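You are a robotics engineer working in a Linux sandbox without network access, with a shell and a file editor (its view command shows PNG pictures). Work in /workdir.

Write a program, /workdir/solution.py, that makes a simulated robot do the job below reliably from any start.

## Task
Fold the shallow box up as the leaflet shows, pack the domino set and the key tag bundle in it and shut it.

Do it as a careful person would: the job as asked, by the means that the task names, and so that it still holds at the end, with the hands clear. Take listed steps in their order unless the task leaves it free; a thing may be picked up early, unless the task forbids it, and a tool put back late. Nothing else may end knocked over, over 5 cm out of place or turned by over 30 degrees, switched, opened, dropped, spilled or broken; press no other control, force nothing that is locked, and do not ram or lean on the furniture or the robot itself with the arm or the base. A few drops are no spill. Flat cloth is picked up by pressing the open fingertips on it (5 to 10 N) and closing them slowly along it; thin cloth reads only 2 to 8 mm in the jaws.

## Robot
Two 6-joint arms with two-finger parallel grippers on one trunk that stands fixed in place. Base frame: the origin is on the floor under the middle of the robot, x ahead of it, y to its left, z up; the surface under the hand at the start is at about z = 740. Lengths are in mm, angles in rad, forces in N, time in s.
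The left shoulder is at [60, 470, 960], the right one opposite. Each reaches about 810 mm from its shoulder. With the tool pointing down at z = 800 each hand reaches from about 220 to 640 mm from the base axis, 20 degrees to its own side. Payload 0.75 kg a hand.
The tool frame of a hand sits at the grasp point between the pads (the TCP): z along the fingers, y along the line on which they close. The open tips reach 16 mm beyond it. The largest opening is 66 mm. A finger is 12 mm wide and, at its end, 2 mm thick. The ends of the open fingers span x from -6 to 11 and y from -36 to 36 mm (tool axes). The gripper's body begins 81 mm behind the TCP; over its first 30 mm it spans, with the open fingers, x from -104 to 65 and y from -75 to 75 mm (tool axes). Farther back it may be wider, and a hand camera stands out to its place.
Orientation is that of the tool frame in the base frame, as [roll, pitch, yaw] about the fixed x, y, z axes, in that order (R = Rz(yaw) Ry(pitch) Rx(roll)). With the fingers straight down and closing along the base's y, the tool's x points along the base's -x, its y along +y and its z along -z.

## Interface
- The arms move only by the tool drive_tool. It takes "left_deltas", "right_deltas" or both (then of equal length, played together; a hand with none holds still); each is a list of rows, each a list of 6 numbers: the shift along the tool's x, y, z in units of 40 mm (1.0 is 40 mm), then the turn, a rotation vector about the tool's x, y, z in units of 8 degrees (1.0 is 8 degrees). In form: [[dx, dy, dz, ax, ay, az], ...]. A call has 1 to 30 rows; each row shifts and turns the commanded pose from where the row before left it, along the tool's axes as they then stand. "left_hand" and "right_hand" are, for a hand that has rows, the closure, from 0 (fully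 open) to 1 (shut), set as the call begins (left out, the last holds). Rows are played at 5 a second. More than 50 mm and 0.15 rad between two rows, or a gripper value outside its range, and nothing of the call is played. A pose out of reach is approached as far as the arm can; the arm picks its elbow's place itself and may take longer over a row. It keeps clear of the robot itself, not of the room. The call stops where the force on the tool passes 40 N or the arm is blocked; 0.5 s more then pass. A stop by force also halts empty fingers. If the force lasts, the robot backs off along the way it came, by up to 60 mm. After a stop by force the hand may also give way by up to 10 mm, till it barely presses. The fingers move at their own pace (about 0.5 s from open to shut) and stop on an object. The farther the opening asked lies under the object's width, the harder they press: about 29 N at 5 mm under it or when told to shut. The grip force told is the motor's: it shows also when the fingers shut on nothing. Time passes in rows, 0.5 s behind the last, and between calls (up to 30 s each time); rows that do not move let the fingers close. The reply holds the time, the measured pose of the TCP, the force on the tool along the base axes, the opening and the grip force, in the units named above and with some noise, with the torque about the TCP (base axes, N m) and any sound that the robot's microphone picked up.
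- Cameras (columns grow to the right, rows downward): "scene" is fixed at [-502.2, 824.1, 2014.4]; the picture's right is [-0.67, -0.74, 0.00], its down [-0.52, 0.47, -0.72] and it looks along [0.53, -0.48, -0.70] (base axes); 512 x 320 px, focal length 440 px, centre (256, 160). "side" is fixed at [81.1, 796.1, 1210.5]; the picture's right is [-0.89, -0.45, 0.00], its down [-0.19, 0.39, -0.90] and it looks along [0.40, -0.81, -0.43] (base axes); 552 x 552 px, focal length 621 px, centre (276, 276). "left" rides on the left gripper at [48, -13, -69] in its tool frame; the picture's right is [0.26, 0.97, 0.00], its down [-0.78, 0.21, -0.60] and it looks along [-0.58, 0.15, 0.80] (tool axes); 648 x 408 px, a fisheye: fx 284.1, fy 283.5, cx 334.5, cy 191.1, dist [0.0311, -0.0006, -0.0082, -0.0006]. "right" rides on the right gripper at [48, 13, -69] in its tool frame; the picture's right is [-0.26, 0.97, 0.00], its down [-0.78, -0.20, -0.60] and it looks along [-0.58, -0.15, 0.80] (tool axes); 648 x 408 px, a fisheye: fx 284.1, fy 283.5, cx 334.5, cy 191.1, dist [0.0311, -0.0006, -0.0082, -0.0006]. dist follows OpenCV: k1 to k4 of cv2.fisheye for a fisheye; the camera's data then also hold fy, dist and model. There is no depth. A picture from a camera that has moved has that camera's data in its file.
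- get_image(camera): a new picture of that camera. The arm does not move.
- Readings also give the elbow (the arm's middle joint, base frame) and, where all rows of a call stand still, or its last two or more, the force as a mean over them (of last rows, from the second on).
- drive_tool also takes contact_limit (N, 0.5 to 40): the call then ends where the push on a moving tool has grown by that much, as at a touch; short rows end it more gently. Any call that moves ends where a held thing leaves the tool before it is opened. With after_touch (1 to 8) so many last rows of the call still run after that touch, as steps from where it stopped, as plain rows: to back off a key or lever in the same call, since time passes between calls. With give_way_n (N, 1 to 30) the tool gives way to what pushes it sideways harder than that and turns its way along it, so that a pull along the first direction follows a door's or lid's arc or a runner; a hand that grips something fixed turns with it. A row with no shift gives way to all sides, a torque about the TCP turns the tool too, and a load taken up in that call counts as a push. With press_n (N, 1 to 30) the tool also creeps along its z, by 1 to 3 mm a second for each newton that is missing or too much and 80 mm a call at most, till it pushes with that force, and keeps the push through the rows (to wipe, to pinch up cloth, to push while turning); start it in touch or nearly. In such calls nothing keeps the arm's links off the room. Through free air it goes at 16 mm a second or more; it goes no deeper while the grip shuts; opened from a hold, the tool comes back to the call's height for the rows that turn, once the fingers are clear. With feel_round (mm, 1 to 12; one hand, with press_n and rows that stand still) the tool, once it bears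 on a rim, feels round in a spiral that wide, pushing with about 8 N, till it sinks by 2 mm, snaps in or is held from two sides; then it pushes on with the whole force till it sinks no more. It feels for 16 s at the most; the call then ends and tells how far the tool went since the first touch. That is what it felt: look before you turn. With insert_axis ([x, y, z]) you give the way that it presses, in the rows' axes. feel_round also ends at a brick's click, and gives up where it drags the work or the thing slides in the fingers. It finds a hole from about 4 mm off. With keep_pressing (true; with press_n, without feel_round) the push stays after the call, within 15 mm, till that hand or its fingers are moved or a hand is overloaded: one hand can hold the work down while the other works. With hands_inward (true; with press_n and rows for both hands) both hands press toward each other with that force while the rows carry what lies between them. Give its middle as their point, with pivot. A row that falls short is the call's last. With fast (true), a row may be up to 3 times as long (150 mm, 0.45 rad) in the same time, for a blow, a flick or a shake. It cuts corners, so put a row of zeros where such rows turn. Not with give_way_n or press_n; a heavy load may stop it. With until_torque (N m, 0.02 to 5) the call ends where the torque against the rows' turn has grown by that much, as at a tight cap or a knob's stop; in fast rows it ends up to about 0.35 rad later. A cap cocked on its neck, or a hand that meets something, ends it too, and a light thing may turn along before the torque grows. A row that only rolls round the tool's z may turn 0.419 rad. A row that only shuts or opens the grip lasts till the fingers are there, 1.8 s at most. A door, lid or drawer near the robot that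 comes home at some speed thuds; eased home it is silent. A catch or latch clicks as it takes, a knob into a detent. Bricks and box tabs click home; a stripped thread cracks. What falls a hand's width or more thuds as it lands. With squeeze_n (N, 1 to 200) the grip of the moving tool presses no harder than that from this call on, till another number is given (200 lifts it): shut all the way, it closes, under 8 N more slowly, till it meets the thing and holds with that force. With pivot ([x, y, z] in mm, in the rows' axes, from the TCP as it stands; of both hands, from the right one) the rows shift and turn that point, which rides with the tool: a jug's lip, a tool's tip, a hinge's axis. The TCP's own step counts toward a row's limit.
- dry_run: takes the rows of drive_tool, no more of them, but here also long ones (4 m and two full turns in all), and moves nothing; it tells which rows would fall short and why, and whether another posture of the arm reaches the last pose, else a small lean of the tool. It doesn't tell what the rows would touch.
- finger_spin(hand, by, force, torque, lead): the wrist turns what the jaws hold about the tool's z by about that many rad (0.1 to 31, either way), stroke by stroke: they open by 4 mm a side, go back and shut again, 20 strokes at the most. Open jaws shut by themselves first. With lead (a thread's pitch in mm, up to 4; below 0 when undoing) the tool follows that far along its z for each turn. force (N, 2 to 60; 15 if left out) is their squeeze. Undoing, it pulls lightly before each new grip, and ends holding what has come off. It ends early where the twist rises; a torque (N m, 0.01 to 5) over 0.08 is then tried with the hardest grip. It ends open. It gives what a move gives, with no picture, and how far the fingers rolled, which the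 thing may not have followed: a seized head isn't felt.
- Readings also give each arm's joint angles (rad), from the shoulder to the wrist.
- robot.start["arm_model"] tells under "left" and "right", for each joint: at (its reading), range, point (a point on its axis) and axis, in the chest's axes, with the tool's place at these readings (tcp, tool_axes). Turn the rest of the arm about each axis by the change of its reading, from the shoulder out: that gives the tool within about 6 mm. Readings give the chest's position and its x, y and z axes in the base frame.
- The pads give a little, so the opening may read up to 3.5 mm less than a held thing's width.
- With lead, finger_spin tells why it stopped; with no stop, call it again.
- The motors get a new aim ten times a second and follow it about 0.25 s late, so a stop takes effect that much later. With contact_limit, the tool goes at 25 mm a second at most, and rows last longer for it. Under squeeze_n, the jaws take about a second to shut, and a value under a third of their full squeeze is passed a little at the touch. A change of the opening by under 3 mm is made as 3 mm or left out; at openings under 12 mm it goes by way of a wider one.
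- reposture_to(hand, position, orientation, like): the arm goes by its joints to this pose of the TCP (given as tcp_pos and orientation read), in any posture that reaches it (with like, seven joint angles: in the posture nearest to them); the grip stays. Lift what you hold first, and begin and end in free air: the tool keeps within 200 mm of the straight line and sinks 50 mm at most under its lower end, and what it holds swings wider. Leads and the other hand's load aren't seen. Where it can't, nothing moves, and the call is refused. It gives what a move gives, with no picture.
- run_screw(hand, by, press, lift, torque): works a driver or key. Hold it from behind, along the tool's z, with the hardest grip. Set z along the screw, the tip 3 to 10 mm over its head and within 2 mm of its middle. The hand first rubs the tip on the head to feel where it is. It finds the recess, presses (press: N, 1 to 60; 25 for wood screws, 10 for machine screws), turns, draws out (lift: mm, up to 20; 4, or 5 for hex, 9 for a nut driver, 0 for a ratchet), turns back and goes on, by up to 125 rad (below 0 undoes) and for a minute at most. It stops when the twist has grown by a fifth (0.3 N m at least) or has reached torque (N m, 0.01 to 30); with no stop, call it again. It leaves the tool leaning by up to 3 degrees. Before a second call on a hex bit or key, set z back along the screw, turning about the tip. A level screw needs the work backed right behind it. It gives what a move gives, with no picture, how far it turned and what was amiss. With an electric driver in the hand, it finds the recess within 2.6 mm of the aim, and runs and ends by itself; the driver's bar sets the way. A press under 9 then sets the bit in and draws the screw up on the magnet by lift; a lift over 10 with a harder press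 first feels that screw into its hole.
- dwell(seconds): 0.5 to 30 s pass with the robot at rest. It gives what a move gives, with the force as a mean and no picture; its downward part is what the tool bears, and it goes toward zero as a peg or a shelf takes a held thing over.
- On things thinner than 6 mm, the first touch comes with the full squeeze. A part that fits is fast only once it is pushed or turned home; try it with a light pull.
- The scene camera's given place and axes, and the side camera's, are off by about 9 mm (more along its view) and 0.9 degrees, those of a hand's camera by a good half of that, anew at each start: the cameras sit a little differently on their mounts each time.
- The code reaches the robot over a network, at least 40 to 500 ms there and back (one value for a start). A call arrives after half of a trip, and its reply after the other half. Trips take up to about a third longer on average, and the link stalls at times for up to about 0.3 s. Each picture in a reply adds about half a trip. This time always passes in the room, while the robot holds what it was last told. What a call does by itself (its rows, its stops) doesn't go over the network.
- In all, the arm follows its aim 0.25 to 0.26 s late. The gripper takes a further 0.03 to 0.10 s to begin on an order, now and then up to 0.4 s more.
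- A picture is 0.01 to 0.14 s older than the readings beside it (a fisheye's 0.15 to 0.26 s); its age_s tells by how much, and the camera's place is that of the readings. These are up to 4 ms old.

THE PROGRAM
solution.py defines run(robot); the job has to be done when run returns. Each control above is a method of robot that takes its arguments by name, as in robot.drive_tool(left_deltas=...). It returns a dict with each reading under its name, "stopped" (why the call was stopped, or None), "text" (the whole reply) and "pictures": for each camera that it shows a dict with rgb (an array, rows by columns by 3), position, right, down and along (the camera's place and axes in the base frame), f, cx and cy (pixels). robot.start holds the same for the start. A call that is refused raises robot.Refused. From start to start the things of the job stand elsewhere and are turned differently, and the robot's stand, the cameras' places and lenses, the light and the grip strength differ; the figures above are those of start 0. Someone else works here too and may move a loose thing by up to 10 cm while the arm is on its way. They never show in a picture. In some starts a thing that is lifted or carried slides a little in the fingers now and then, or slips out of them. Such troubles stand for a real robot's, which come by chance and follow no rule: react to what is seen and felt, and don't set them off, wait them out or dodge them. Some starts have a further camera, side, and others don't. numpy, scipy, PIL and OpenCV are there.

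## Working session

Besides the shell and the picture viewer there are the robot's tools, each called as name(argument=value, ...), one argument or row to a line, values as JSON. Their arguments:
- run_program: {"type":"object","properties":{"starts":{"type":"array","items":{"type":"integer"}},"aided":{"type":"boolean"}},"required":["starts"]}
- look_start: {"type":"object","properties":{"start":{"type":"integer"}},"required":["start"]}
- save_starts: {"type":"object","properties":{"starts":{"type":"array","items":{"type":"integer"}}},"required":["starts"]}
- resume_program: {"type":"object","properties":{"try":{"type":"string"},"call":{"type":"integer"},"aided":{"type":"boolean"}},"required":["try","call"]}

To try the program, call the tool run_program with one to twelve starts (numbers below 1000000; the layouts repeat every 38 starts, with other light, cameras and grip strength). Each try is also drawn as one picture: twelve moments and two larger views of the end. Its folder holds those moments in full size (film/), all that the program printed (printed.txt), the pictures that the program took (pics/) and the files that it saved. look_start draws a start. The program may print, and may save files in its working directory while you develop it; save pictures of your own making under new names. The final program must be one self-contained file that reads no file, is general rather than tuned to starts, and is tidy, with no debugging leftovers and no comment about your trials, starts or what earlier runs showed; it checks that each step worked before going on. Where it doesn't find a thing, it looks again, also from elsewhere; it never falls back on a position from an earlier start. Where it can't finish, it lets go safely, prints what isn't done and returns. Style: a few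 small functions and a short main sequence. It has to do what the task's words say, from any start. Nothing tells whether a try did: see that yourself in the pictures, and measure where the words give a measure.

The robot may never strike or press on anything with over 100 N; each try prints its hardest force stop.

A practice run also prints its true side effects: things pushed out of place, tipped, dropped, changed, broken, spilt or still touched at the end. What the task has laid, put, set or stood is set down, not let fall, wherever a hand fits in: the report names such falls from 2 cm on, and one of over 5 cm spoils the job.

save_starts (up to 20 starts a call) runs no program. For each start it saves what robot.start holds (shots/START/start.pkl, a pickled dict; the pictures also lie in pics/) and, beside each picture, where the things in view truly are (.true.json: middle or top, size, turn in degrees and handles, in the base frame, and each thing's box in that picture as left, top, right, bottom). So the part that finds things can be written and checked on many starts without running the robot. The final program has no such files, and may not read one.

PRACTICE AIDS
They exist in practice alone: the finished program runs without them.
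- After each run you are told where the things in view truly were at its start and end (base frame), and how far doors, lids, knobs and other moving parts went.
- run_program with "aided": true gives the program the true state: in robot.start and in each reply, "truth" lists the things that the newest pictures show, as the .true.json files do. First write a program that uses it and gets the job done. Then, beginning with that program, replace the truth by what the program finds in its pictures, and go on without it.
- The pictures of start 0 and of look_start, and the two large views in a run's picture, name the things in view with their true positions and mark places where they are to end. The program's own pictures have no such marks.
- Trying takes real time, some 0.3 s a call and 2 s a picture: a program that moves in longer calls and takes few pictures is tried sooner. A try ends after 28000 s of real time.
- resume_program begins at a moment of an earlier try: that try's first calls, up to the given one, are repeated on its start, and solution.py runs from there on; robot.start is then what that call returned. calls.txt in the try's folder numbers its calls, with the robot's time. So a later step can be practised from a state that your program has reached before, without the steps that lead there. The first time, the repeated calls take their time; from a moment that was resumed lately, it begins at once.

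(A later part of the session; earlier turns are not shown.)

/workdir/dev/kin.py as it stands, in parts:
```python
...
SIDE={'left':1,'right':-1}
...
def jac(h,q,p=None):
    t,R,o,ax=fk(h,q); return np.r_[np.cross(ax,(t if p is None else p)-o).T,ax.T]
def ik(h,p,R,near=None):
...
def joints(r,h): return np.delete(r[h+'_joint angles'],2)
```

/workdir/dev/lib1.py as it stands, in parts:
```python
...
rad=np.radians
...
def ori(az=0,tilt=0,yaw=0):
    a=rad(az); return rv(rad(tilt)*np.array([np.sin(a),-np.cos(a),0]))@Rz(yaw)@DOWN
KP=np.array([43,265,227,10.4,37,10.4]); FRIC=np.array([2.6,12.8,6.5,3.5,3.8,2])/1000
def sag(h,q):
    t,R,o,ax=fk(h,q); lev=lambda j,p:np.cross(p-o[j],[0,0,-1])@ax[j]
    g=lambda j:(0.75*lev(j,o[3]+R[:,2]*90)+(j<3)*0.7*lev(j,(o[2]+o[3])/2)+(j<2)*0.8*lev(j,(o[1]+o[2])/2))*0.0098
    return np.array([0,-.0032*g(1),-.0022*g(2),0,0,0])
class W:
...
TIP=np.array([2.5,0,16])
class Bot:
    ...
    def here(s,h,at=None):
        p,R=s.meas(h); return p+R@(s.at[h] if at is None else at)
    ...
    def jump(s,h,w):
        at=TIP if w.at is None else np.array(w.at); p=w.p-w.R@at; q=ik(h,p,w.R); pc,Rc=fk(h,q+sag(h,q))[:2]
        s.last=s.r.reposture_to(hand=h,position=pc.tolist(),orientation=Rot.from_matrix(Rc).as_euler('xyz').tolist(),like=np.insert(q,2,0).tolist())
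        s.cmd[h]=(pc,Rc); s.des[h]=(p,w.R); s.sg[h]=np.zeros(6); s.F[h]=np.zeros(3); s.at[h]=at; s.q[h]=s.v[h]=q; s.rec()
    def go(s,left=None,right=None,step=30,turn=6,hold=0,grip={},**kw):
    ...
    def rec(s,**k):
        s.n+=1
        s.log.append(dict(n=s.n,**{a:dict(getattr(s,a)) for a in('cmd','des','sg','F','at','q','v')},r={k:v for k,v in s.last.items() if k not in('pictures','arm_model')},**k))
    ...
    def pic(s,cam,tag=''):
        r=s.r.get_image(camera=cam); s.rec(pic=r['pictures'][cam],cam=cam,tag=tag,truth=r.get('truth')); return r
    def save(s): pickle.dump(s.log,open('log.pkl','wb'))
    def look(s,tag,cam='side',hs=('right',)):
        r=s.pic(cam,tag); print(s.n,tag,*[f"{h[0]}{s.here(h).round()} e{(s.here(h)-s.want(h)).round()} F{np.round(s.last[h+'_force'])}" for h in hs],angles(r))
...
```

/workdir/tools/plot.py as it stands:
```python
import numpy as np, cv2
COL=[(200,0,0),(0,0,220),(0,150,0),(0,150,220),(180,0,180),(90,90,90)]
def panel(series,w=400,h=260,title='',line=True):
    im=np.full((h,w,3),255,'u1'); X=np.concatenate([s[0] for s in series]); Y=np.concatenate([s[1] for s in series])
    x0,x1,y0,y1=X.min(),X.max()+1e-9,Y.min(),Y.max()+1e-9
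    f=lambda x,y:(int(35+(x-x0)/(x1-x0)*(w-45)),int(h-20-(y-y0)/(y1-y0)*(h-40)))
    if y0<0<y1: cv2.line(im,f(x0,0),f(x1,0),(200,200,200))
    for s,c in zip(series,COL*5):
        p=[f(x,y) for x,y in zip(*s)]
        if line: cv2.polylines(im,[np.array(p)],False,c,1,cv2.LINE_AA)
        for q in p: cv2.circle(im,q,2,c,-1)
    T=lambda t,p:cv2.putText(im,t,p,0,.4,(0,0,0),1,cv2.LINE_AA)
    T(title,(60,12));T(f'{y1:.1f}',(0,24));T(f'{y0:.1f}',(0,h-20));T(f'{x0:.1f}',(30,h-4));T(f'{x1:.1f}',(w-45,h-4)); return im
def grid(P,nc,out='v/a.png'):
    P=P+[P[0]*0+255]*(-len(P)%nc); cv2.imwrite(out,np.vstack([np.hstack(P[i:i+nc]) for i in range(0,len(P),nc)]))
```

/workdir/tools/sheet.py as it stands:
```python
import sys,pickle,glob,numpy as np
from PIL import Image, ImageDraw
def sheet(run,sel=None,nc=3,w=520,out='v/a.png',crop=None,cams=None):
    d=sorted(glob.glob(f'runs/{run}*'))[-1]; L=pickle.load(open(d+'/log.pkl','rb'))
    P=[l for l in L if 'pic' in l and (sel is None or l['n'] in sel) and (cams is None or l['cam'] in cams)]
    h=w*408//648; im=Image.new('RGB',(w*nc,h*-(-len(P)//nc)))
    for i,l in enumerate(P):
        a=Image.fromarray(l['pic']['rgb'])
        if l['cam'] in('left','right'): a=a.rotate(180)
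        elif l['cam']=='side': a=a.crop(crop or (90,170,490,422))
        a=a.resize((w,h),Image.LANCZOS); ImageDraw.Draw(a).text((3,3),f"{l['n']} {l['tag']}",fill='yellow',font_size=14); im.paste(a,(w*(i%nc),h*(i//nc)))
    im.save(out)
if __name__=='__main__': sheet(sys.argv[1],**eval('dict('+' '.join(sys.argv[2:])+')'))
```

run_program(
  starts=[0],
)

```text
start 0: the program ran to its end; ended at 74 s after 58 calls; force stops 1, the hardest at 40 N; side effects: none; picture: runs/010_start0/film.png
truly, at the start (base frame, mm): shallow box middle [425.0, 19.0, 741.0], turned -1.0 degrees; domino set middle [440.0, -317.0, 753.0], turned -164.0 degrees; shallow box inside top [425.0, 21.0, 743.0], turned -1.0 degrees; key tag bundle middle [505.0, 373.0, 752.0], turned 163.0 degrees; shallow box left front ear middle [321.0, -86.0, 741.0], turned to -0.0 degrees (shut 90.0, open 0.0); shallow box front wall middle [423.0, -87.0, 741.0], turned to -0.0 degrees (shut 90.0, open 0.0); shallow box wall top middle [422.0, -116.0, 741.0], turned to -0.0 degrees (shut 90.0, open 0.0); shallow box inner wall middle [421.0, -144.0, 741.0], turned to 0.0 degrees (shut 90.0, open 0.0); shallow box left side middle [323.0, 22.0, 741.0], turned to -0.0 degrees (shut 90.0, open 0.0); shallow box right front ear middle [524.0, -90.0, 741.0], turned to -0.0 degrees (shut 90.0, open 0.0); shallow box left back ear middle [326.0, 128.0, 741.0], turned to 0.0 degrees (shut 90.0, open 0.0); shallow box right side middle [527.0, 17.0, 741.0], turned to -0.0 degrees (shut 90.0, open 0.0); shallow box back wall middle [427.0, 126.0, 741.0], turned to -0.0 degrees (shut 90.0, open 0.0); shallow box left lid wing middle [339.0, 233.0, 741.0], turned to 0.0 degrees (shut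 90.0, open 0.0); shallow box lid middle [430.0, 228.0, 741.0], turned to 0.0 degrees (shut 90.0, open 0.0); shallow box right back ear middle [529.0, 123.0, 741.0], turned to 0.0 degrees (shut 90.0, open 0.0)
truly, at the end (base frame, mm): shallow box middle [437.0, 12.0, 742.0], turned -2.0 degrees; domino set middle [440.0, -317.0, 753.0], turned -164.0 degrees; shallow box inside top [437.0, 14.0, 743.0], turned -2.0 degrees; key tag bundle middle [505.0, 373.0, 752.0], turned 163.0 degrees; shallow box back wall middle [441.0, 119.0, 742.0], turned to -0.0 degrees (shut 90.0, open 0.0); shallow box inner wall middle [431.0, -151.0, 742.0], turned to -0.0 degrees (shut 90.0, open 0.0); shallow box lid middle [444.0, 220.0, 741.0], turned to 0.0 degrees (shut 90.0, open 0.0); shallow box left back ear middle [339.0, 122.0, 742.0], turned to 0.0 degrees (shut 90.0, open 0.0); shallow box wall top middle [432.0, -123.0, 742.0], turned to -0.0 degrees (shut 90.0, open 0.0); shallow box left lid wing middle [353.0, 226.0, 742.0], turned to 0.0 degrees (shut 90.0, open 0.0); shallow box front wall middle [433.0, -95.0, 742.0], turned to 0.0 degrees (shut 90.0, open 0.0); shallow box right back ear middle [542.0, 115.0, 742.0], turned to 0.0 degrees (shut 90.0, open 0.0); shallow box right lid wing middle [535.0, 220.0, 742.0], turned to 0.0 degrees (shut 90.0, open 0.0); shallow box left front ear middle [332.0, -92.0, 742.0], turned to 0.0 degrees (shut 90.0, open 0.0); shallow box right front ear middle [535.0, -99.0, 742.0], turned to 0.0 degrees (shut 90.0, open 0.0); shallow box lid flap middle [448.0, 317.0, 741.0], turned to -0.0 degrees (shut 90.0, open 0.0)
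truly, parts that move: shallow box left front ear turns from 90 (shut) to 0 (open) degrees: -0 at the start, -0 to -0 on the way, 0 at the end; shallow box front wall turns from 90 (shut) to 0 (open) degrees: -0 at the start, -0 to -0 on the way, 0 at the end; shallow box wall top turns from 90 (shut) to 0 (open) degrees: -0 at the start, -0 to -0 on the way, -0 at the end; shallow box inner wall turns from 90 (shut) to 0 (open) degrees: 0 at the start, 0 to 0 on the way, -0 at the end; shallow box left side turns from 90 (shut) to 0 (open) degrees: -0 at the start, -0 to -0 on the way, 0 at the end; shallow box right front ear turns from 90 (shut) to 0 (open) degrees: -0 at the start, -0 to -0 on the way, 0 at the end; shallow box left back ear turns from 90 (shut) to 0 (open) degrees: 0 at the start, 0 to 0 on the way, 0 at the end; shallow box right side turns from 90 (shut) to 0 (open) degrees: -0 at the start, -0 to -0 on the way, -0 at the end
STOP 29 stopped in row 2 (right hand): the force on the tool passed its limit at 40 N (the reading
```

```bash
cd /workdir; python3 - <<'E'
import sys,glob; sys.path[:0]=['dev','tools']
exec(open('dev/kin.py').read()+open('dev/lib1.py').read())
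from plot import *
L=pickle.load(open(sorted(glob.glob('runs/*'))[-1]+'/log.pkl','rb'))[2:-1]
S=[[] for j in range(9)]
for h in SIDE:
    E=[];T=[];Z=[]
    for l in L:
        r=l['r']; q=joints(r,h); J=jac(h,q); J[:3]/=1000; pm=np.array(r[h+'_tcp_pos']); Rm=Rot.from_euler('xyz',r[h+'_orientation']).as_matrix()
        E.append((ik(h,*l['cmd'][h],q)-q-sag(h,q))*1000); T.append(-J.T@np.r_[r[h+'_mean force'],r[h+'_ft_torque']])
        Z.append(np.r_[l['des'][h][0]+l['des'][h][1]@TIP,pm+Rm@TIP,r[h+'_mean force']])
    E,T,Z=map(np.array,(E,T,Z))
    for j in range(5): S[j].append((E[:,j],T[:,j]))
    S[5].append((Z[:23,2],Z[:23,8])); S[6].append((Z[:23,2],Z[:23,5])); S[7].append((Z[23:39,0]-Z[23,0],Z[23:39,3]-Z[23,0]));S[8].append((Z[39:,1]-Z[23,1],Z[39:,4]-Z[23,1]))
    print(h,Z[23:39,6].round(),Z[39:,7].round(),Z[23:,8].round())
grid([panel(S[j],w=520,title=['j0 tau vs mrad','j1','j2','j3','j4','Fz vs zdes','z vs zdes','x vs xdes','y vs ydes'][j]) for j in range(9)],3)
E
```

```text
Traceback (most recent call last):
  File "<stdin>", line 10, in <module>
KeyError: 'left_mean force'
```

View /workdir/v/a.png

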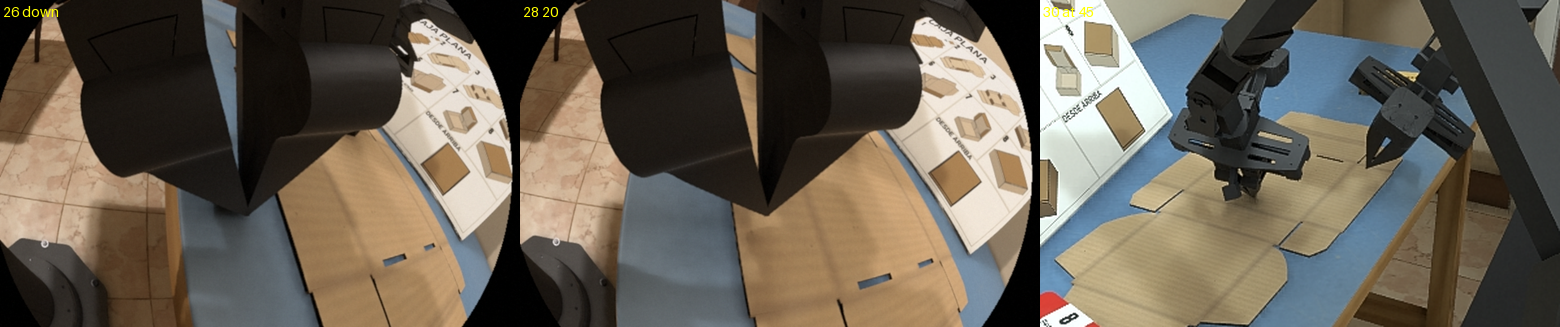

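```bash
cd /workdir; cat > /tmp/p.py <<'E'
import sys,glob; sys.path[:0]=['dev','tools']
exec(open('dev/kin.py').read()+open('dev/lib1.py').read())
from plot import *
L=pickle.load(open(sorted(glob.glob('runs/*'))[-1]+'/log.pkl','rb'))[2:-1]
S=[[] for j in range(9)]
for h in SIDE:
    E=[];T=[];Z=[]
    for l in L:
        r=l['r']; F=r.get(h+'_mean force',r[h+'_force']); q=joints(r,h); J=jac(h,q); J[:3]/=1000; pm=np.array(r[h+'_tcp_pos']); Rm=Rot.from_euler('xyz',r[h+'_orientation']).as_matrix()
        E.append((ik(h,*l['cmd'][h],q)-q-sag(h,q))*1000); T.append(-J.T@np.r_[F,r[h+'_ft_torque']])
        Z.append(np.r_[l['des'][h][0]+l['des'][h][1]@TIP,pm+Rm@TIP,F])
    E,T,Z=map(np.array,(E,T,Z))
    for j in range(5): S[j].append((E[:26,j],T[:26,j]))
    S[5].append((Z[:23,2],Z[:23,8])); S[6].append((Z[:23,2],Z[:23,5])); S[7].append((Z[23:39,0]-Z[23,0],Z[23:39,3]-Z[23,0]));S[8].append((Z[39:,1]-Z[23,1],Z[39:,4]-Z[23,1]))
    print(h,Z[23:39,6].round(),Z[39:,7].round(),Z[23:,8].round())
grid([panel(S[j],w=480,h=220,title=['j0 tau vs mrad','j1','j2','j3','j4','Fz vs zdes','z vs zdes','x vs xdes','y vs ydes'][j]) for j in range(9)],3)
E
python3 /tmp/p.py
```

```text
left [-4 -4 -4 -4 1 2 2 2 2 3 2 2 2 -2 -2 -2] [-1 -2 -1 -2 -1 0 1 1 1 2 1 1 1 -1 -1 -2] [7 7 7 5 5 -1 -2 -1 -2 -2 -2 -2 -2 0 1 1 -1 -2 -2 -2 -2 -0 1 1 1 1 1 1 1
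 -1 -2 -2]
right [-13 -17 -19 -21 -0 -10 1 3 3 3 3 2 2 -2 -8 -9] [-5 -5 -6 -7 -7 -3 1 2 2 1 2 1 2 -0 -2 -5] [20 26 26 28 -0 10 1 -1 -1 -1 -1 -1 -2 1 9 10 8 9 8 11 9 5 -0 -1 -1 -1 -1
 -2 -1 -0 2 8]
```

View /workdir/v/a.png

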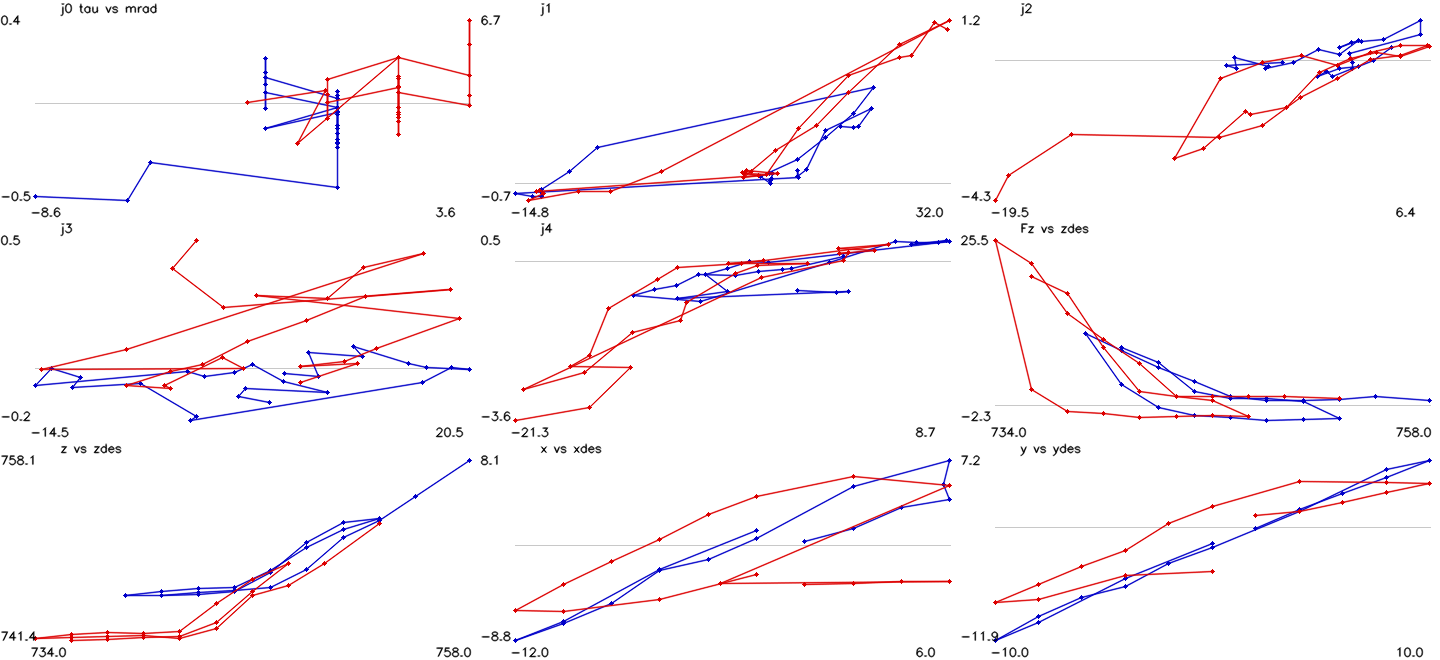

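```bash
cd /workdir; sed -i 's/KP=np.array(\[43,265,227,10.4,37,10.4\])/KP=np.array([50,300,280,25,200,15])/' dev/lib1.py; cat > dev/e7.py <<'E'
def run(robot):
    b=Bot(robot)
    try:
        RL=ori(-80,35,-80); RR=ori(0,35,90); LOW=[2.5,-35,16]
        b.jump('left',W([425,75,800],RL)); b.jump('right',W([335,-30,840],RR,LOW))
        b.go(left=W([425,75,760]),right=W([345,-30,780]),grip={'left':1},hold=1)
        b.go(left=W([425,75,748],F=[0,0,-8]),step=6,hold=1)
        b.go(left=W([485,75,748],F=[2,0,-8]),step=6,hold=1); b.look('drag','side',SIDE)
        c=[t for t in b.log[-1]['truth'] if t['name']=='shallow box left side'][0]['pivot']
        b.go(left=W(b.here('left')-[0,0,1]),step=6); b.go(left=W(b.here('left'),F=[0,0,-12]),step=6,hold=1)
        b.go(right=[W([c[0]-60,-30,750]),W([c[0]-60,-30,739])],step=6,hold=1); b.look('down','right',SIDE)
        z=b.here('right')[2]
        b.go(right=W([c[0]-60,-30,z+4]))
        b.go(right=W([c[0]-55,-30,z-.3]),step=3); b.look('near','right')
        for x in (51,47,43): b.go(right=W([c[0]-x,-30,z-.3]),step=3); b.look('in','right')
        arc=lambda a,r:W([c[0]-r*np.cos(rad(a)),-30,z+r*np.sin(rad(a))])
        for a in (5,10,20,30): b.go(right=arc(a,43),step=3); b.look('up','right')
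        for a in (45,70,90,110,130,150,170):
            b.go(right=[arc(x,38) for x in range(30,a+1,5)],step=6,hold=1); b.look(f'at {a}','side')
            b.go(right=[arc(x,38) for x in range(a,24,-5)],step=6,hold=1); b.look('back','side',())
        b.last=robot.dwell(seconds=20); b.rec(); b.look('later','side',())
    finally: b.save()
E
cat dev/kin.py dev/lib1.py dev/e7.py > solution.py
```

```text
(no output)
```

run_program(
  starts=[0],
  aided=true,
)

```text
start 0: the program ran to its end; ended at 113 s after 58 calls; force stops 1, the hardest at 40 N; side effects: flat box is still touched; picture: runs/011_start0/film.png
truly, at the start (base frame, mm): shallow box middle [425.0, 19.0, 741.0], turned -1.0 degrees; domino set middle [440.0, -317.0, 753.0], turned -164.0 degrees; shallow box inside top [425.0, 21.0, 743.0], turned -1.0 degrees; key tag bundle middle [505.0, 373.0, 752.0], turned 163.0 degrees; shallow box left front ear middle [321.0, -86.0, 741.0], turned to -0.0 degrees (shut 90.0, open 0.0); shallow box front wall middle [423.0, -87.0, 741.0], turned to -0.0 degrees (shut 90.0, open 0.0); shallow box wall top middle [422.0, -116.0, 741.0], turned to -0.0 degrees (shut 90.0, open 0.0); shallow box inner wall middle [421.0, -144.0, 741.0], turned to 0.0 degrees (shut 90.0, open 0.0); shallow box left side middle [323.0, 22.0, 741.0], turned to -0.0 degrees (shut 90.0, open 0.0); shallow box right front ear middle [524.0, -90.0, 741.0], turned to -0.0 degrees (shut 90.0, open 0.0); shallow box left back ear middle [326.0, 128.0, 741.0], turned to 0.0 degrees (shut 90.0, open 0.0); shallow box right side middle [527.0, 17.0, 741.0], turned to -0.0 degrees (shut 90.0, open 0.0); shallow box back wall middle [427.0, 126.0, 741.0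], turned to -0.0 degrees (shut 90.0, open 0.0); shallow box left lid wing middle [339.0, 233.0, 741.0], turned to 0.0 degrees (shut 90.0, open 0.0); shallow box lid middle [430.0, 228.0, 741.0], turned to 0.0 degrees (shut 90.0, open 0.0); shallow box right back ear middle [529.0, 123.0, 741.0], turned to 0.0 degrees (shut 90.0, open 0.0)
truly, at the end (base frame, mm): shallow box middle [494.0, 26.0, 741.0], turned -1.0 degrees; domino set middle [440.0, -317.0, 753.0], turned -164.0 degrees; shallow box inside top [494.0, 28.0, 743.0], turned -1.0 degrees; key tag bundle middle [506.0, 381.0, 752.0], turned 173.0 degrees; shallow box back wall middle [496.0, 133.0, 741.0], turned to -0.0 degrees (shut 90.0, open 0.0); shallow box left side middle [393.0, 28.0, 741.0], turned to -0.0 degrees (shut 90.0, open 0.0); shallow box left front ear middle [392.0, -80.0, 742.0], turned to 0.4 degrees (shut 90.0, open 0.0); shallow box left back ear middle [394.0, 134.0, 742.0], turned to 0.0 degrees (shut 90.0, open 0.0); shallow box right side middle [596.0, 25.0, 742.0], turned to 0.0 degrees (shut 90.0, open 0.0); shallow box right back ear middle [597.0, 131.0, 742.0], turned to 0.0 degrees (shut 90.0, open 0.0); shallow box lid middle [497.0, 234.0, 741.0], turned to 0.0 degrees (shut 90.0, open 0.0); shallow box front wall middle [493.0, -81.0, 742.0], turned to 0.1 degrees (shut 90.0, open 0.0); shallow box left lid wing middle [406.0, 239.0, 742.0], turned to 0.0 degrees (shut 90.0, open 0.0); shallow box wall top middle [493.0, -109.0, 742.0], turned to -0.0 degrees (shut 90.0, open 0.0); shallow box right lid wing middle [588.0, 236.0, 742.0], turned to 0.0 degrees (shut 90.0, open 0.0); shallow box inner wall middle [492.0, -137.0, 742.0], turned to -0.0 degrees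 (shut 90.0, open 0.0)
truly, parts that move: shallow box left front ear turns from 90 (shut) to 0 (open) degrees: -0 at the start, -0 to 0.4 on the way, 0.4 at the end; shallow box front wall turns from 90 (shut) to 0 (open) degrees: -0 at the start, -0 to 0.2 on the way, 0.1 at the end; shallow box wall top turns from 90 (shut) to 0 (open) degrees: -0 at the start, -0 to -0 on the way, -0 at the end; shallow box inner wall turns from 90 (shut) to 0 (open) degrees: 0 at the start, 0 to 0 on the way, -0 at the end; shallow box left side turns from 90 (shut) to 0 (open) degrees: -0 at the start, -0 to -0 on the way, -0 at the end; shallow box right front ear turns from 90 (shut) to 0 (open) degrees: -0 at the start, -0 to -0 on the way, 0 at the end; shallow box left back ear turns from 90 (shut) to 0 (open) degrees: 0 at the start, 0 to 0 on the way, 0 at the end; shallow box right side turns from 90 (shut) to 0 (open) degrees: -0 at the start, -0 to -0 on the way, 0 at the end
6 drag l[481 73 748] e[-4 -2 0] F[-6 1 10] r[344 -29 782] e[-1 1 2] F[0 -2 0]  box[481  14 741] -2 0
10 down l[482 72 748] e[-1 0 -1] F[1 -3 14] r[345 -31 742] e[-0 -1 3] F[-3 -5 6]  box[482  15 741] -2 0
13 near r[350 -30 744] e[0 0 2] F[-2 -2 1]  box[482  15 741] -2 0
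15 in r[354 -30 744] e[-0 -0 1] F[-2 -2 1]  box[482  15 741] -2 0
17 in r[357 -30 743] e[-1 -0 1] F[-0 -2 1]  box[482  15 741] -2 0
19 in r[358 -28 742] e[-4 2 0] F[-3 -3 2]  box[482  16 741] -2 0
21 up r[360 -30 745] e[-2 0 -1] F[-0 2 -2]  box[482  16 741] -2 0
23 up r[363 -31 749] e[-0 -1 -0] F[1 2 -2]  box[482  16 741] -2 0
25 up r[363 -33 754] e[-2 -3 -3] F[0 1 -2]  box[482  16 741] -2 0
27 up r[365 -32 761] e[-3 -2 -3] F[0 -0 -2]  box[482  16 741] -2 0
29 at 45 r[365 -28 762] e[-13 2 -7] F[-6 -3 -5]  box[482  16 741] -2 0
31 back  box[482  16 741] -2 0
33 at 70 r[365 -25 763] e[-27 5 -16] F[-7 -1 -9]  box[482  16 741] -2 0
35 back  box[482  16 741] -2 0
37 at 90 r[365 -21 764] e[-40 9 -17] F[-17 -14 -4]  box[482  16 741] -2 0
39 back  box[482  16 741] -2 0
STOP 39 stopped in row 18 (right hand): the force on the tool passed its limit at 40 N (the readin
41 at 110 r[365 -20 761] e[0 0 0] F[0 -0 -0]  box[482  16 741] -2 0
43 back  box[482  16 741] -2 0
45 at 130 r[431 -24 784] e[1 6 13] F[-2 -2 1]  box[482  16 741] -2 0
47 back  box[482  16 742] -2 0
49 at 150 r[438 -20 781] e[0 10 20] F[-4 -4 9]  box[486  19 742] -2 0
51 back  box[486  19 742] -2 0
53 at 170 r[444 -12 782] e[2 18 33] F[-7 -7 21]  box[497  30 742] -1 0
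56 back  box[494  26 742] -1 0
58 later  box[494  26 741] -1 0
```

```bash
cd /workdir; python3 tools/sheet.py 011 'sel=[10,17,19,21,23,27,29,37,53]'
```

```text
(no output)
```

View /workdir/v/a.png

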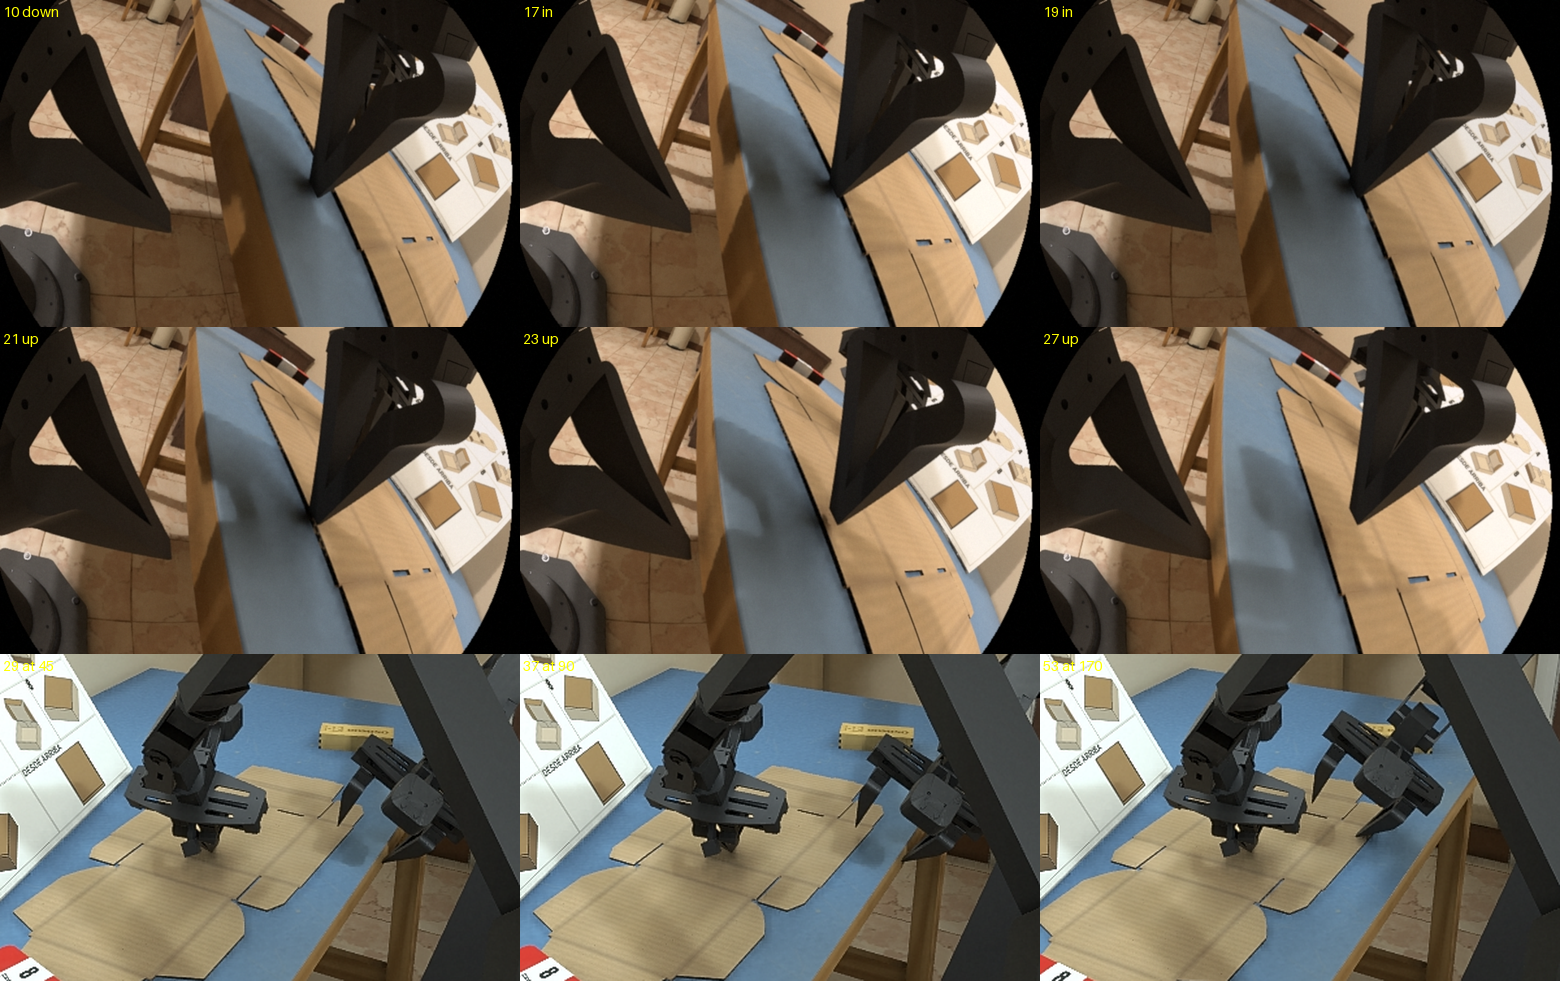

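```bash
cd /workdir; sed -i 's/LOW=\[2.5,-35,16\]/LOW=[2.5,35,16]/' dev/e7.py; cat dev/kin.py dev/lib1.py dev/e7.py > solution.py
```

```text
(no output)
```

run_program(
  starts=[0],
  aided=true,
)

```text
start 0: the program ran to its end; ended at 111 s after 58 calls; force stops 0; side effects: flat box is still touched; picture: runs/012_start0/film.png
truly, at the start (base frame, mm): shallow box middle [425.0, 19.0, 741.0], turned -1.0 degrees; domino set middle [440.0, -317.0, 753.0], turned -164.0 degrees; shallow box inside top [425.0, 21.0, 743.0], turned -1.0 degrees; key tag bundle middle [505.0, 373.0, 752.0], turned 163.0 degrees; shallow box left front ear middle [321.0, -86.0, 741.0], turned to -0.0 degrees (shut 90.0, open 0.0); shallow box front wall middle [423.0, -87.0, 741.0], turned to -0.0 degrees (shut 90.0, open 0.0); shallow box wall top middle [422.0, -116.0, 741.0], turned to -0.0 degrees (shut 90.0, open 0.0); shallow box inner wall middle [421.0, -144.0, 741.0], turned to 0.0 degrees (shut 90.0, open 0.0); shallow box left side middle [323.0, 22.0, 741.0], turned to -0.0 degrees (shut 90.0, open 0.0); shallow box right front ear middle [524.0, -90.0, 741.0], turned to -0.0 degrees (shut 90.0, open 0.0); shallow box left back ear middle [326.0, 128.0, 741.0], turned to 0.0 degrees (shut 90.0, open 0.0); shallow box right side middle [527.0, 17.0, 741.0], turned to -0.0 degrees (shut 90.0, open 0.0); shallow box back wall middle [427.0, 126.0, 741.0], turned to -0.0 degrees (shut 90.0, open 0.0); shallow box left lid wing middle [339.0, 233.0, 741.0], turned to 0.0 degrees (shut 90.0, open 0.0); shallow box lid middle [430.0, 228.0, 741.0], turned to 0.0 degrees (shut 90.0, open 0.0); shallow box right back ear middle [529.0, 123.0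, 741.0], turned to 0.0 degrees (shut 90.0, open 0.0)
truly, at the end (base frame, mm): shallow box middle [485.0, 13.0, 741.0], turned -2.0 degrees; domino set middle [440.0, -317.0, 753.0], turned -164.0 degrees; shallow box inside top [485.0, 15.0, 743.0], turned -2.0 degrees; key tag bundle middle [505.0, 373.0, 752.0], turned 163.0 degrees; shallow box back wall middle [488.0, 120.0, 741.0], turned to 0.0 degrees (shut 90.0, open 0.0); shallow box left side middle [383.0, 17.0, 741.0], turned to 0.0 degrees (shut 90.0, open 0.0); shallow box left front ear middle [379.0, -90.0, 742.0], turned to 0.0 degrees (shut 90.0, open 0.0); shallow box left back ear middle [387.0, 123.0, 742.0], turned to 0.0 degrees (shut 90.0, open 0.0); shallow box right back ear middle [590.0, 116.0, 742.0], turned to 0.0 degrees (shut 90.0, open 0.0); shallow box front wall middle [481.0, -93.0, 742.0], turned to 0.1 degrees (shut 90.0, open 0.0); shallow box right side middle [586.0, 10.0, 742.0], turned to 0.0 degrees (shut 90.0, open 0.0); shallow box wall top middle [480.0, -122.0, 742.0], turned to -0.0 degrees (shut 90.0, open 0.0); shallow box lid middle [492.0, 222.0, 741.0], turned to -0.0 degrees (shut 90.0, open 0.0); shallow box inner wall middle [479.0, -150.0, 742.0], turned to -0.0 degrees (shut 90.0, open 0.0); shallow box left lid wing middle [401.0, 228.0, 742.0], turned to 0.0 degrees (shut 90.0, open 0.0); shallow box right lid wing middle [583.0, 222.0, 742.0], turned to 0.0 degrees (shut 90.0, open 0.0)
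truly, parts that move: shallow box left front ear turns from 90 (shut) to 0 (open) degrees: -0 at the start, -0 to -0 on the way, 0 at the end; shallow box front wall turns from 90 (shut) to 0 (open) degrees: -0 at the start, -0 to 0.2 on the way, 0.1 at the end; shallow box wall top turns from 90 (shut) to 0 (open) degrees: -0 at the start, -0 to -0 on the way, -0 at the end; shallow box inner wall turns from 90 (shut) to 0 (open) degrees: 0 at the start, 0 to 0 on the way, -0 at the end; shallow box left side turns from 90 (shut) to 0 (open) degrees: -0 at the start, -0 to -0 on the way, 0 at the end; shallow box right front ear turns from 90 (shut) to 0 (open) degrees: -0 at the start, -0 to -0 on the way, -0 at the end; shallow box left back ear turns from 90 (shut) to 0 (open) degrees: 0 at the start, 0 to 0 on the way, 0 at the end; shallow box right side turns from 90 (shut) to 0 (open) degrees: -0 at the start, -0 to -0 on the way, 0 at the end
6 drag l[481 73 748] e[-4 -2 0] F[-6 1 10] r[344 -31 781] e[-1 -1 1] F[-0 -1 0]  box[482  14 741] -2 0
10 down l[484 71 748] e[-1 0 -1] F[-1 -0 12] r[344 -30 741] e[-1 -0 2] F[-2 -2 2]  box[484  14 741] -2 0
13 near r[351 -30 743] e[1 0 3] F[-0 -2 1]  box[484  14 741] -2 0
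15 in r[354 -30 741] e[-0 0 1] F[-2 -2 1]  box[484  14 741] -2 0
17 in r[357 -30 741] e[-1 -0 1] F[-2 -2 2]  box[484  14 741] -2 0
19 in r[358 -28 741] e[-4 2 1] F[-2 -2 1]  box[484  14 741] -2 0
21 up r[359 -29 743] e[-3 1 -1] F[-1 1 -2]  box[484  14 741] -2 0
23 up r[362 -30 747] e[-1 -0 -1] F[0 -1 -2]  box[484  14 741] -2 0
25 up r[364 -30 755] e[-1 -0 -0] F[-0 1 -2]  box[484  14 741] -2 0
27 up r[367 -30 760] e[-1 -0 -2] F[0 -0 -1]  box[484  14 741] -2 0
29 at 45 r[377 -30 767] e[-2 -0 -1] F[-1 -0 -2]  box[484  14 741] -2 0
31 back  box[484  14 741] -2 0
33 at 70 r[391 -30 778] e[-1 -0 2] F[-1 -3 0]  box[484  14 741] -2 0
35 back  box[484  14 741] -2 0
37 at 90 r[405 -29 781] e[-0 1 3] F[-2 -3 1]  box[484  14 741] -2 0
39 back  box[484  14 741] -2 0
41 at 110 r[417 -29 778] e[-1 1 2] F[-2 -2 0]  box[484  14 741] -2 0
43 back  box[484  14 741] -2 0
45 at 130 r[429 -29 772] e[-1 1 3] F[-3 -3 1]  box[484  14 741] -2 0
47 back  box[484  14 741] -2 0
49 at 150 r[437 -30 763] e[-1 0 3] F[-2 -3 2]  box[484  14 741] -2 0
51 back  box[484  14 741] -2 0
53 at 170 r[442 -29 750] e[-1 1 3] F[-2 -3 1]  box[484  14 741] -2 0
56 back  box[484  14 741] -2 0
58 later  box[485  13 741] -2 0
```

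```bash
cd /workdir; cat > dev/e8.py <<'E'
def run(robot):
    b=Bot(robot)
    def T(n): return [t for t in b.log[-1]['truth'] if t['name']=='shallow box '+n][0]
    try:
        RL=ori(-80,35,-80); RR=ori(0,35,90); LOW=[2.5,35,16]
        b.jump('left',W([425,75,800],RL)); b.jump('right',W([335,-30,840],RR,LOW))
        b.go(left=W([425,75,760]),right=W([345,-30,780]),grip={'left':1},hold=1)
        b.go(left=W([425,75,748],F=[0,0,-8]),step=6,hold=1)
        b.go(left=W([485,75,748],F=[2,0,-8]),step=6,hold=1)
        b.go(left=W(b.here('left')-[0,0,1]),step=6); b.go(left=W(b.here('left'),F=[0,0,-15]),step=6,hold=1)
        for tilt,F in ((35,3),(35,6),(48,3),(48,6),(20,6),(35,10),(48,10)):
            b.pic('side'); c=T('left side')['pivot']; print('TRY',tilt,F,T('left side')['now'])
            b.go(right=[W([c[0]-60,-30,760],ori(0,tilt,90)),W([c[0]-60,-30,748]),W([c[0]-60,-30,737])],step=6,hold=1)
            z=b.here('right')[2]
            b.go(right=[W([c[0]-60,-30,z+4]),W([c[0]-55,-30,z-1]),W([c[0]-45,-30,z-1])],step=3)
            b.go(right=[W([c[0]-47,-30,z-1],F=[F*k/3,0,0]) for k in (1,2,3)],step=3); b.look('in','right')
            arc=lambda a,r:W([c[0]-r*np.cos(rad(a)),-30,z+r*np.sin(rad(a))],F=np.array([np.cos(rad(a)),0,-np.sin(rad(a))])*F)
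            for a in (6,15): b.go(right=arc(a,47),step=2); b.look('up','right')
            b.go(right=[W(b.here('right')),W([c[0]-65,-30,765])],step=10)
    finally: b.save()
E
cat dev/kin.py dev/lib1.py dev/e8.py > solution.py
```

```text
(no output)
```

run_program(
  starts=[0],
  aided=true,
)

```text
start 0: the program ran to its end; ended at 99 s after 77 calls; force stops 0; side effects: flat box is still touched; picture: runs/013_start0/film.png
truly, at the start (base frame, mm): shallow box middle [425.0, 19.0, 741.0], turned -1.0 degrees; domino set middle [440.0, -317.0, 753.0], turned -164.0 degrees; shallow box inside top [425.0, 21.0, 743.0], turned -1.0 degrees; key tag bundle middle [505.0, 373.0, 752.0], turned 163.0 degrees; shallow box left front ear middle [321.0, -86.0, 741.0], turned to -0.0 degrees (shut 90.0, open 0.0); shallow box front wall middle [423.0, -87.0, 741.0], turned to -0.0 degrees (shut 90.0, open 0.0); shallow box wall top middle [422.0, -116.0, 741.0], turned to -0.0 degrees (shut 90.0, open 0.0); shallow box inner wall middle [421.0, -144.0, 741.0], turned to 0.0 degrees (shut 90.0, open 0.0); shallow box left side middle [323.0, 22.0, 741.0], turned to -0.0 degrees (shut 90.0, open 0.0); shallow box right front ear middle [524.0, -90.0, 741.0], turned to -0.0 degrees (shut 90.0, open 0.0); shallow box left back ear middle [326.0, 128.0, 741.0], turned to 0.0 degrees (shut 90.0, open 0.0); shallow box right side middle [527.0, 17.0, 741.0], turned to -0.0 degrees (shut 90.0, open 0.0); shallow box back wall middle [427.0, 126.0, 741.0], turned to -0.0 degrees (shut 90.0, open 0.0); shallow box left lid wing middle [339.0, 233.0, 741.0], turned to 0.0 degrees (shut 90.0, open 0.0); shallow box lid middle [430.0, 228.0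, 741.0], turned to 0.0 degrees (shut 90.0, open 0.0); shallow box right back ear middle [529.0, 123.0, 741.0], turned to 0.0 degrees (shut 90.0, open 0.0)
truly, at the end (base frame, mm): shallow box middle [520.0, 32.0, 741.0], turned 23.0 degrees; domino set middle [440.0, -317.0, 753.0], turned -164.0 degrees; shallow box inside top [519.0, 34.0, 743.0], turned 23.0 degrees; key tag bundle middle [504.0, 375.0, 752.0], turned 165.0 degrees; shallow box back wall middle [478.0, 131.0, 742.0], turned to 0.0 degrees (shut 90.0, open 0.0); shallow box left side middle [426.0, -7.0, 742.0], turned to 0.0 degrees (shut 90.0, open 0.0); shallow box left back ear middle [385.0, 91.0, 742.0], turned to 0.1 degrees (shut 90.0, open 0.0); shallow box right back ear middle [572.0, 169.0, 742.0], turned to 0.0 degrees (shut 90.0, open 0.0); shallow box left front ear middle [468.0, -106.0, 742.0], turned to 0.2 degrees (shut 90.0, open 0.0); shallow box right side middle [613.0, 71.0, 742.0], turned to 0.1 degrees (shut 90.0, open 0.0); shallow box lid middle [439.0, 224.0, 742.0], turned to -0.0 degrees (shut 90.0, open 0.0); shallow box left lid wing middle [354.0, 192.0, 742.0], turned to 0.0 degrees (shut 90.0, open 0.0); shallow box front wall middle [561.0, -66.0, 742.0], turned to 0.1 degrees (shut 90.0, open 0.0); shallow box right lid wing middle [522.0, 262.0, 742.0], turned to 0.0 degrees (shut 90.0, open 0.0); shallow box wall top middle [572.0, -93.0, 742.0], turned to 0.0 degrees (shut 90.0, open 0.0); shallow box right front ear middle [655.0, -28.0, 742.0], turned to 0.0 degrees (shut 90.0, open 0.0)
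truly, parts that move: shallow box left front ear turns from 90 (shut) to 0 (open) degrees: -0 at the start, -0 to 0.2 on the way, 0.2 at the end; shallow box front wall turns from 90 (shut) to 0 (open) degrees: -0 at the start, -0 to 0.1 on the way, 0.1 at the end; shallow box wall top turns from 90 (shut) to 0 (open) degrees: -0 at the start, -0 to -0 on the way, 0 at the end; shallow box inner wall turns from 90 (shut) to 0 (open) degrees: 0 at the start, 0 to 0 on the way, -0 at the end; shallow box left side turns from 90 (shut) to 0 (open) degrees: -0 at the start, -0 to 0.8 on the way, 0 at the end; shallow box right front ear turns from 90 (shut) to 0 (open) degrees: -0 at the start, -0 to -0 on the way, 0 at the end; shallow box left back ear turns from 90 (shut) to 0 (open) degrees: 0 at the start, 0 to 0.1 on the way, 0.1 at the end; shallow box right side turns from 90 (shut) to 0 (open) degrees: -0 at the start, -0 to 0.1 on the way, 0.1 at the end
TRY 35 3 0.0
12 in r[359 -28 741] e[-0 2 1] F[-4 0 -1] LS1 box[484  16 741] -1 0
14 up r[374 -39 746] e[15 -9 -0] F[1 3 -2]  box[484  16 741] -1 0
16 up r[374 -41 751] e[13 -11 -2] F[0 1 -2]  box[484  16 741] -1 0
TRY 35 6 0.2
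22 in r[374 -36 742] e[13 -6 2] F[-4 1 -2]  box[494  20 741] 5 0
24 up r[391 -48 749] e[30 -18 3] F[2 2 -1]  box[494  20 741] 5 0
26 up r[389 -49 753] e[27 -19 -0] F[-0 0 -1]  box[494  20 741] 5 0
TRY 48 3 0.0
32 in r[374 -30 741] e[3 0 1] F[-2 3 -2]  box[494  20 741] 5 0
34 up r[384 -39 747] e[13 -9 0] F[1 2 -1]  box[494  20 741] 6 0
36 up r[384 -38 754] e[11 -8 0] F[1 1 -2]  box[494  20 741] 6 0
TRY 48 6 0.1
42 in r[377 -32 743] e[6 -2 3] F[-5 1 -0]  box[496  21 741] 7 0
44 up r[399 -49 748] e[28 -19 2] F[2 3 -2]  box[497  21 741] 7 0
46 up r[398 -48 754] e[26 -18 0] F[2 2 -2]  box[497  21 741] 7 0
TRY 20 6 0.0
52 in r[388 -38 741] e[14 -8 2] F[-2 2 -1]  box[505  24 741] 13 0
54 up r[406 -50 749] e[32 -20 4] F[2 2 -1]  box[505  24 741] 13 0
56 up r[405 -51 752] e[30 -21 0] F[0 1 -1]  box[505  24 741] 13 0
TRY 35 10 0.0
62 in r[432 -59 747] e[48 -29 7] F[0 -2 -2]  box[515  30 741] 19 0
64 up r[432 -60 751] e[48 -30 6] F[2 3 -3]  box[515  30 741] 19 0
66 up r[429 -63 754] e[43 -33 2] F[0 -0 -2]  box[515  30 741] 19 0
TRY 48 10 0.0
72 in r[444 -62 749] e[48 -32 8] F[1 -0 -2]  box[520  32 741] 23 0
74 up r[441 -62 752] e[45 -32 6] F[2 3 -2]  box[520  32 741] 23 0
76 up r[439 -64 754] e[41 -34 1] F[2 2 -2]  box[520  32 741] 23 0
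```

```bash
cd /workdir; cat > dev/e9.py <<'E'
def run(robot):
    b=Bot(robot)
    def T(n): return [t for t in b.log[-1]['truth'] if t['name']=='shallow box '+n][0]
    try:
        RL=ori(-80,35,-80); RR=ori(0,30,90); LOW=[2.5,35,16]
        b.jump('left',W([425,85,800],RL)); b.jump('right',W([300,-15,800],RR,LOW))
        b.go(left=W([425,85,760]),right=W([290,-15,770]),grip={'left':1},hold=1)
        b.go(left=W([425,85,747]),step=6); b.go(left=W(b.here('left'),F=[0,0,-15]),step=6,hold=1)
        b.go(right=[W([286,-15,750]),W([286,-15,728]),W([300,-15,728])],step=5); b.look('under','right')
        c=[348,0]; z=741
        arc=lambda a,r:W([c[0]-r*np.cos(rad(a)),-15,z+r*np.sin(rad(a))])
        b.go(right=[W([302,-15,735]),W([304,-15,742])],step=3); b.look('up','right')
        for a in (5,10,20,30): b.go(right=arc(a,41),step=3); b.look('up','right')
        for a in (45,70,90,110,130,150,170):
            b.go(right=[arc(x,38) for x in range(30,a+1,5)],step=6,hold=2); b.look(f'at {a}','side')
            b.go(right=[arc(x,38) for x in range(a,9,-5)],step=6,hold=2); b.look('back','side')
        b.last=robot.dwell(seconds=20); b.rec(); b.look('later','side',())
    finally: b.save()
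E
cat dev/kin.py dev/lib1.py dev/e9.py > solution.py
```

```text
(no output)
```

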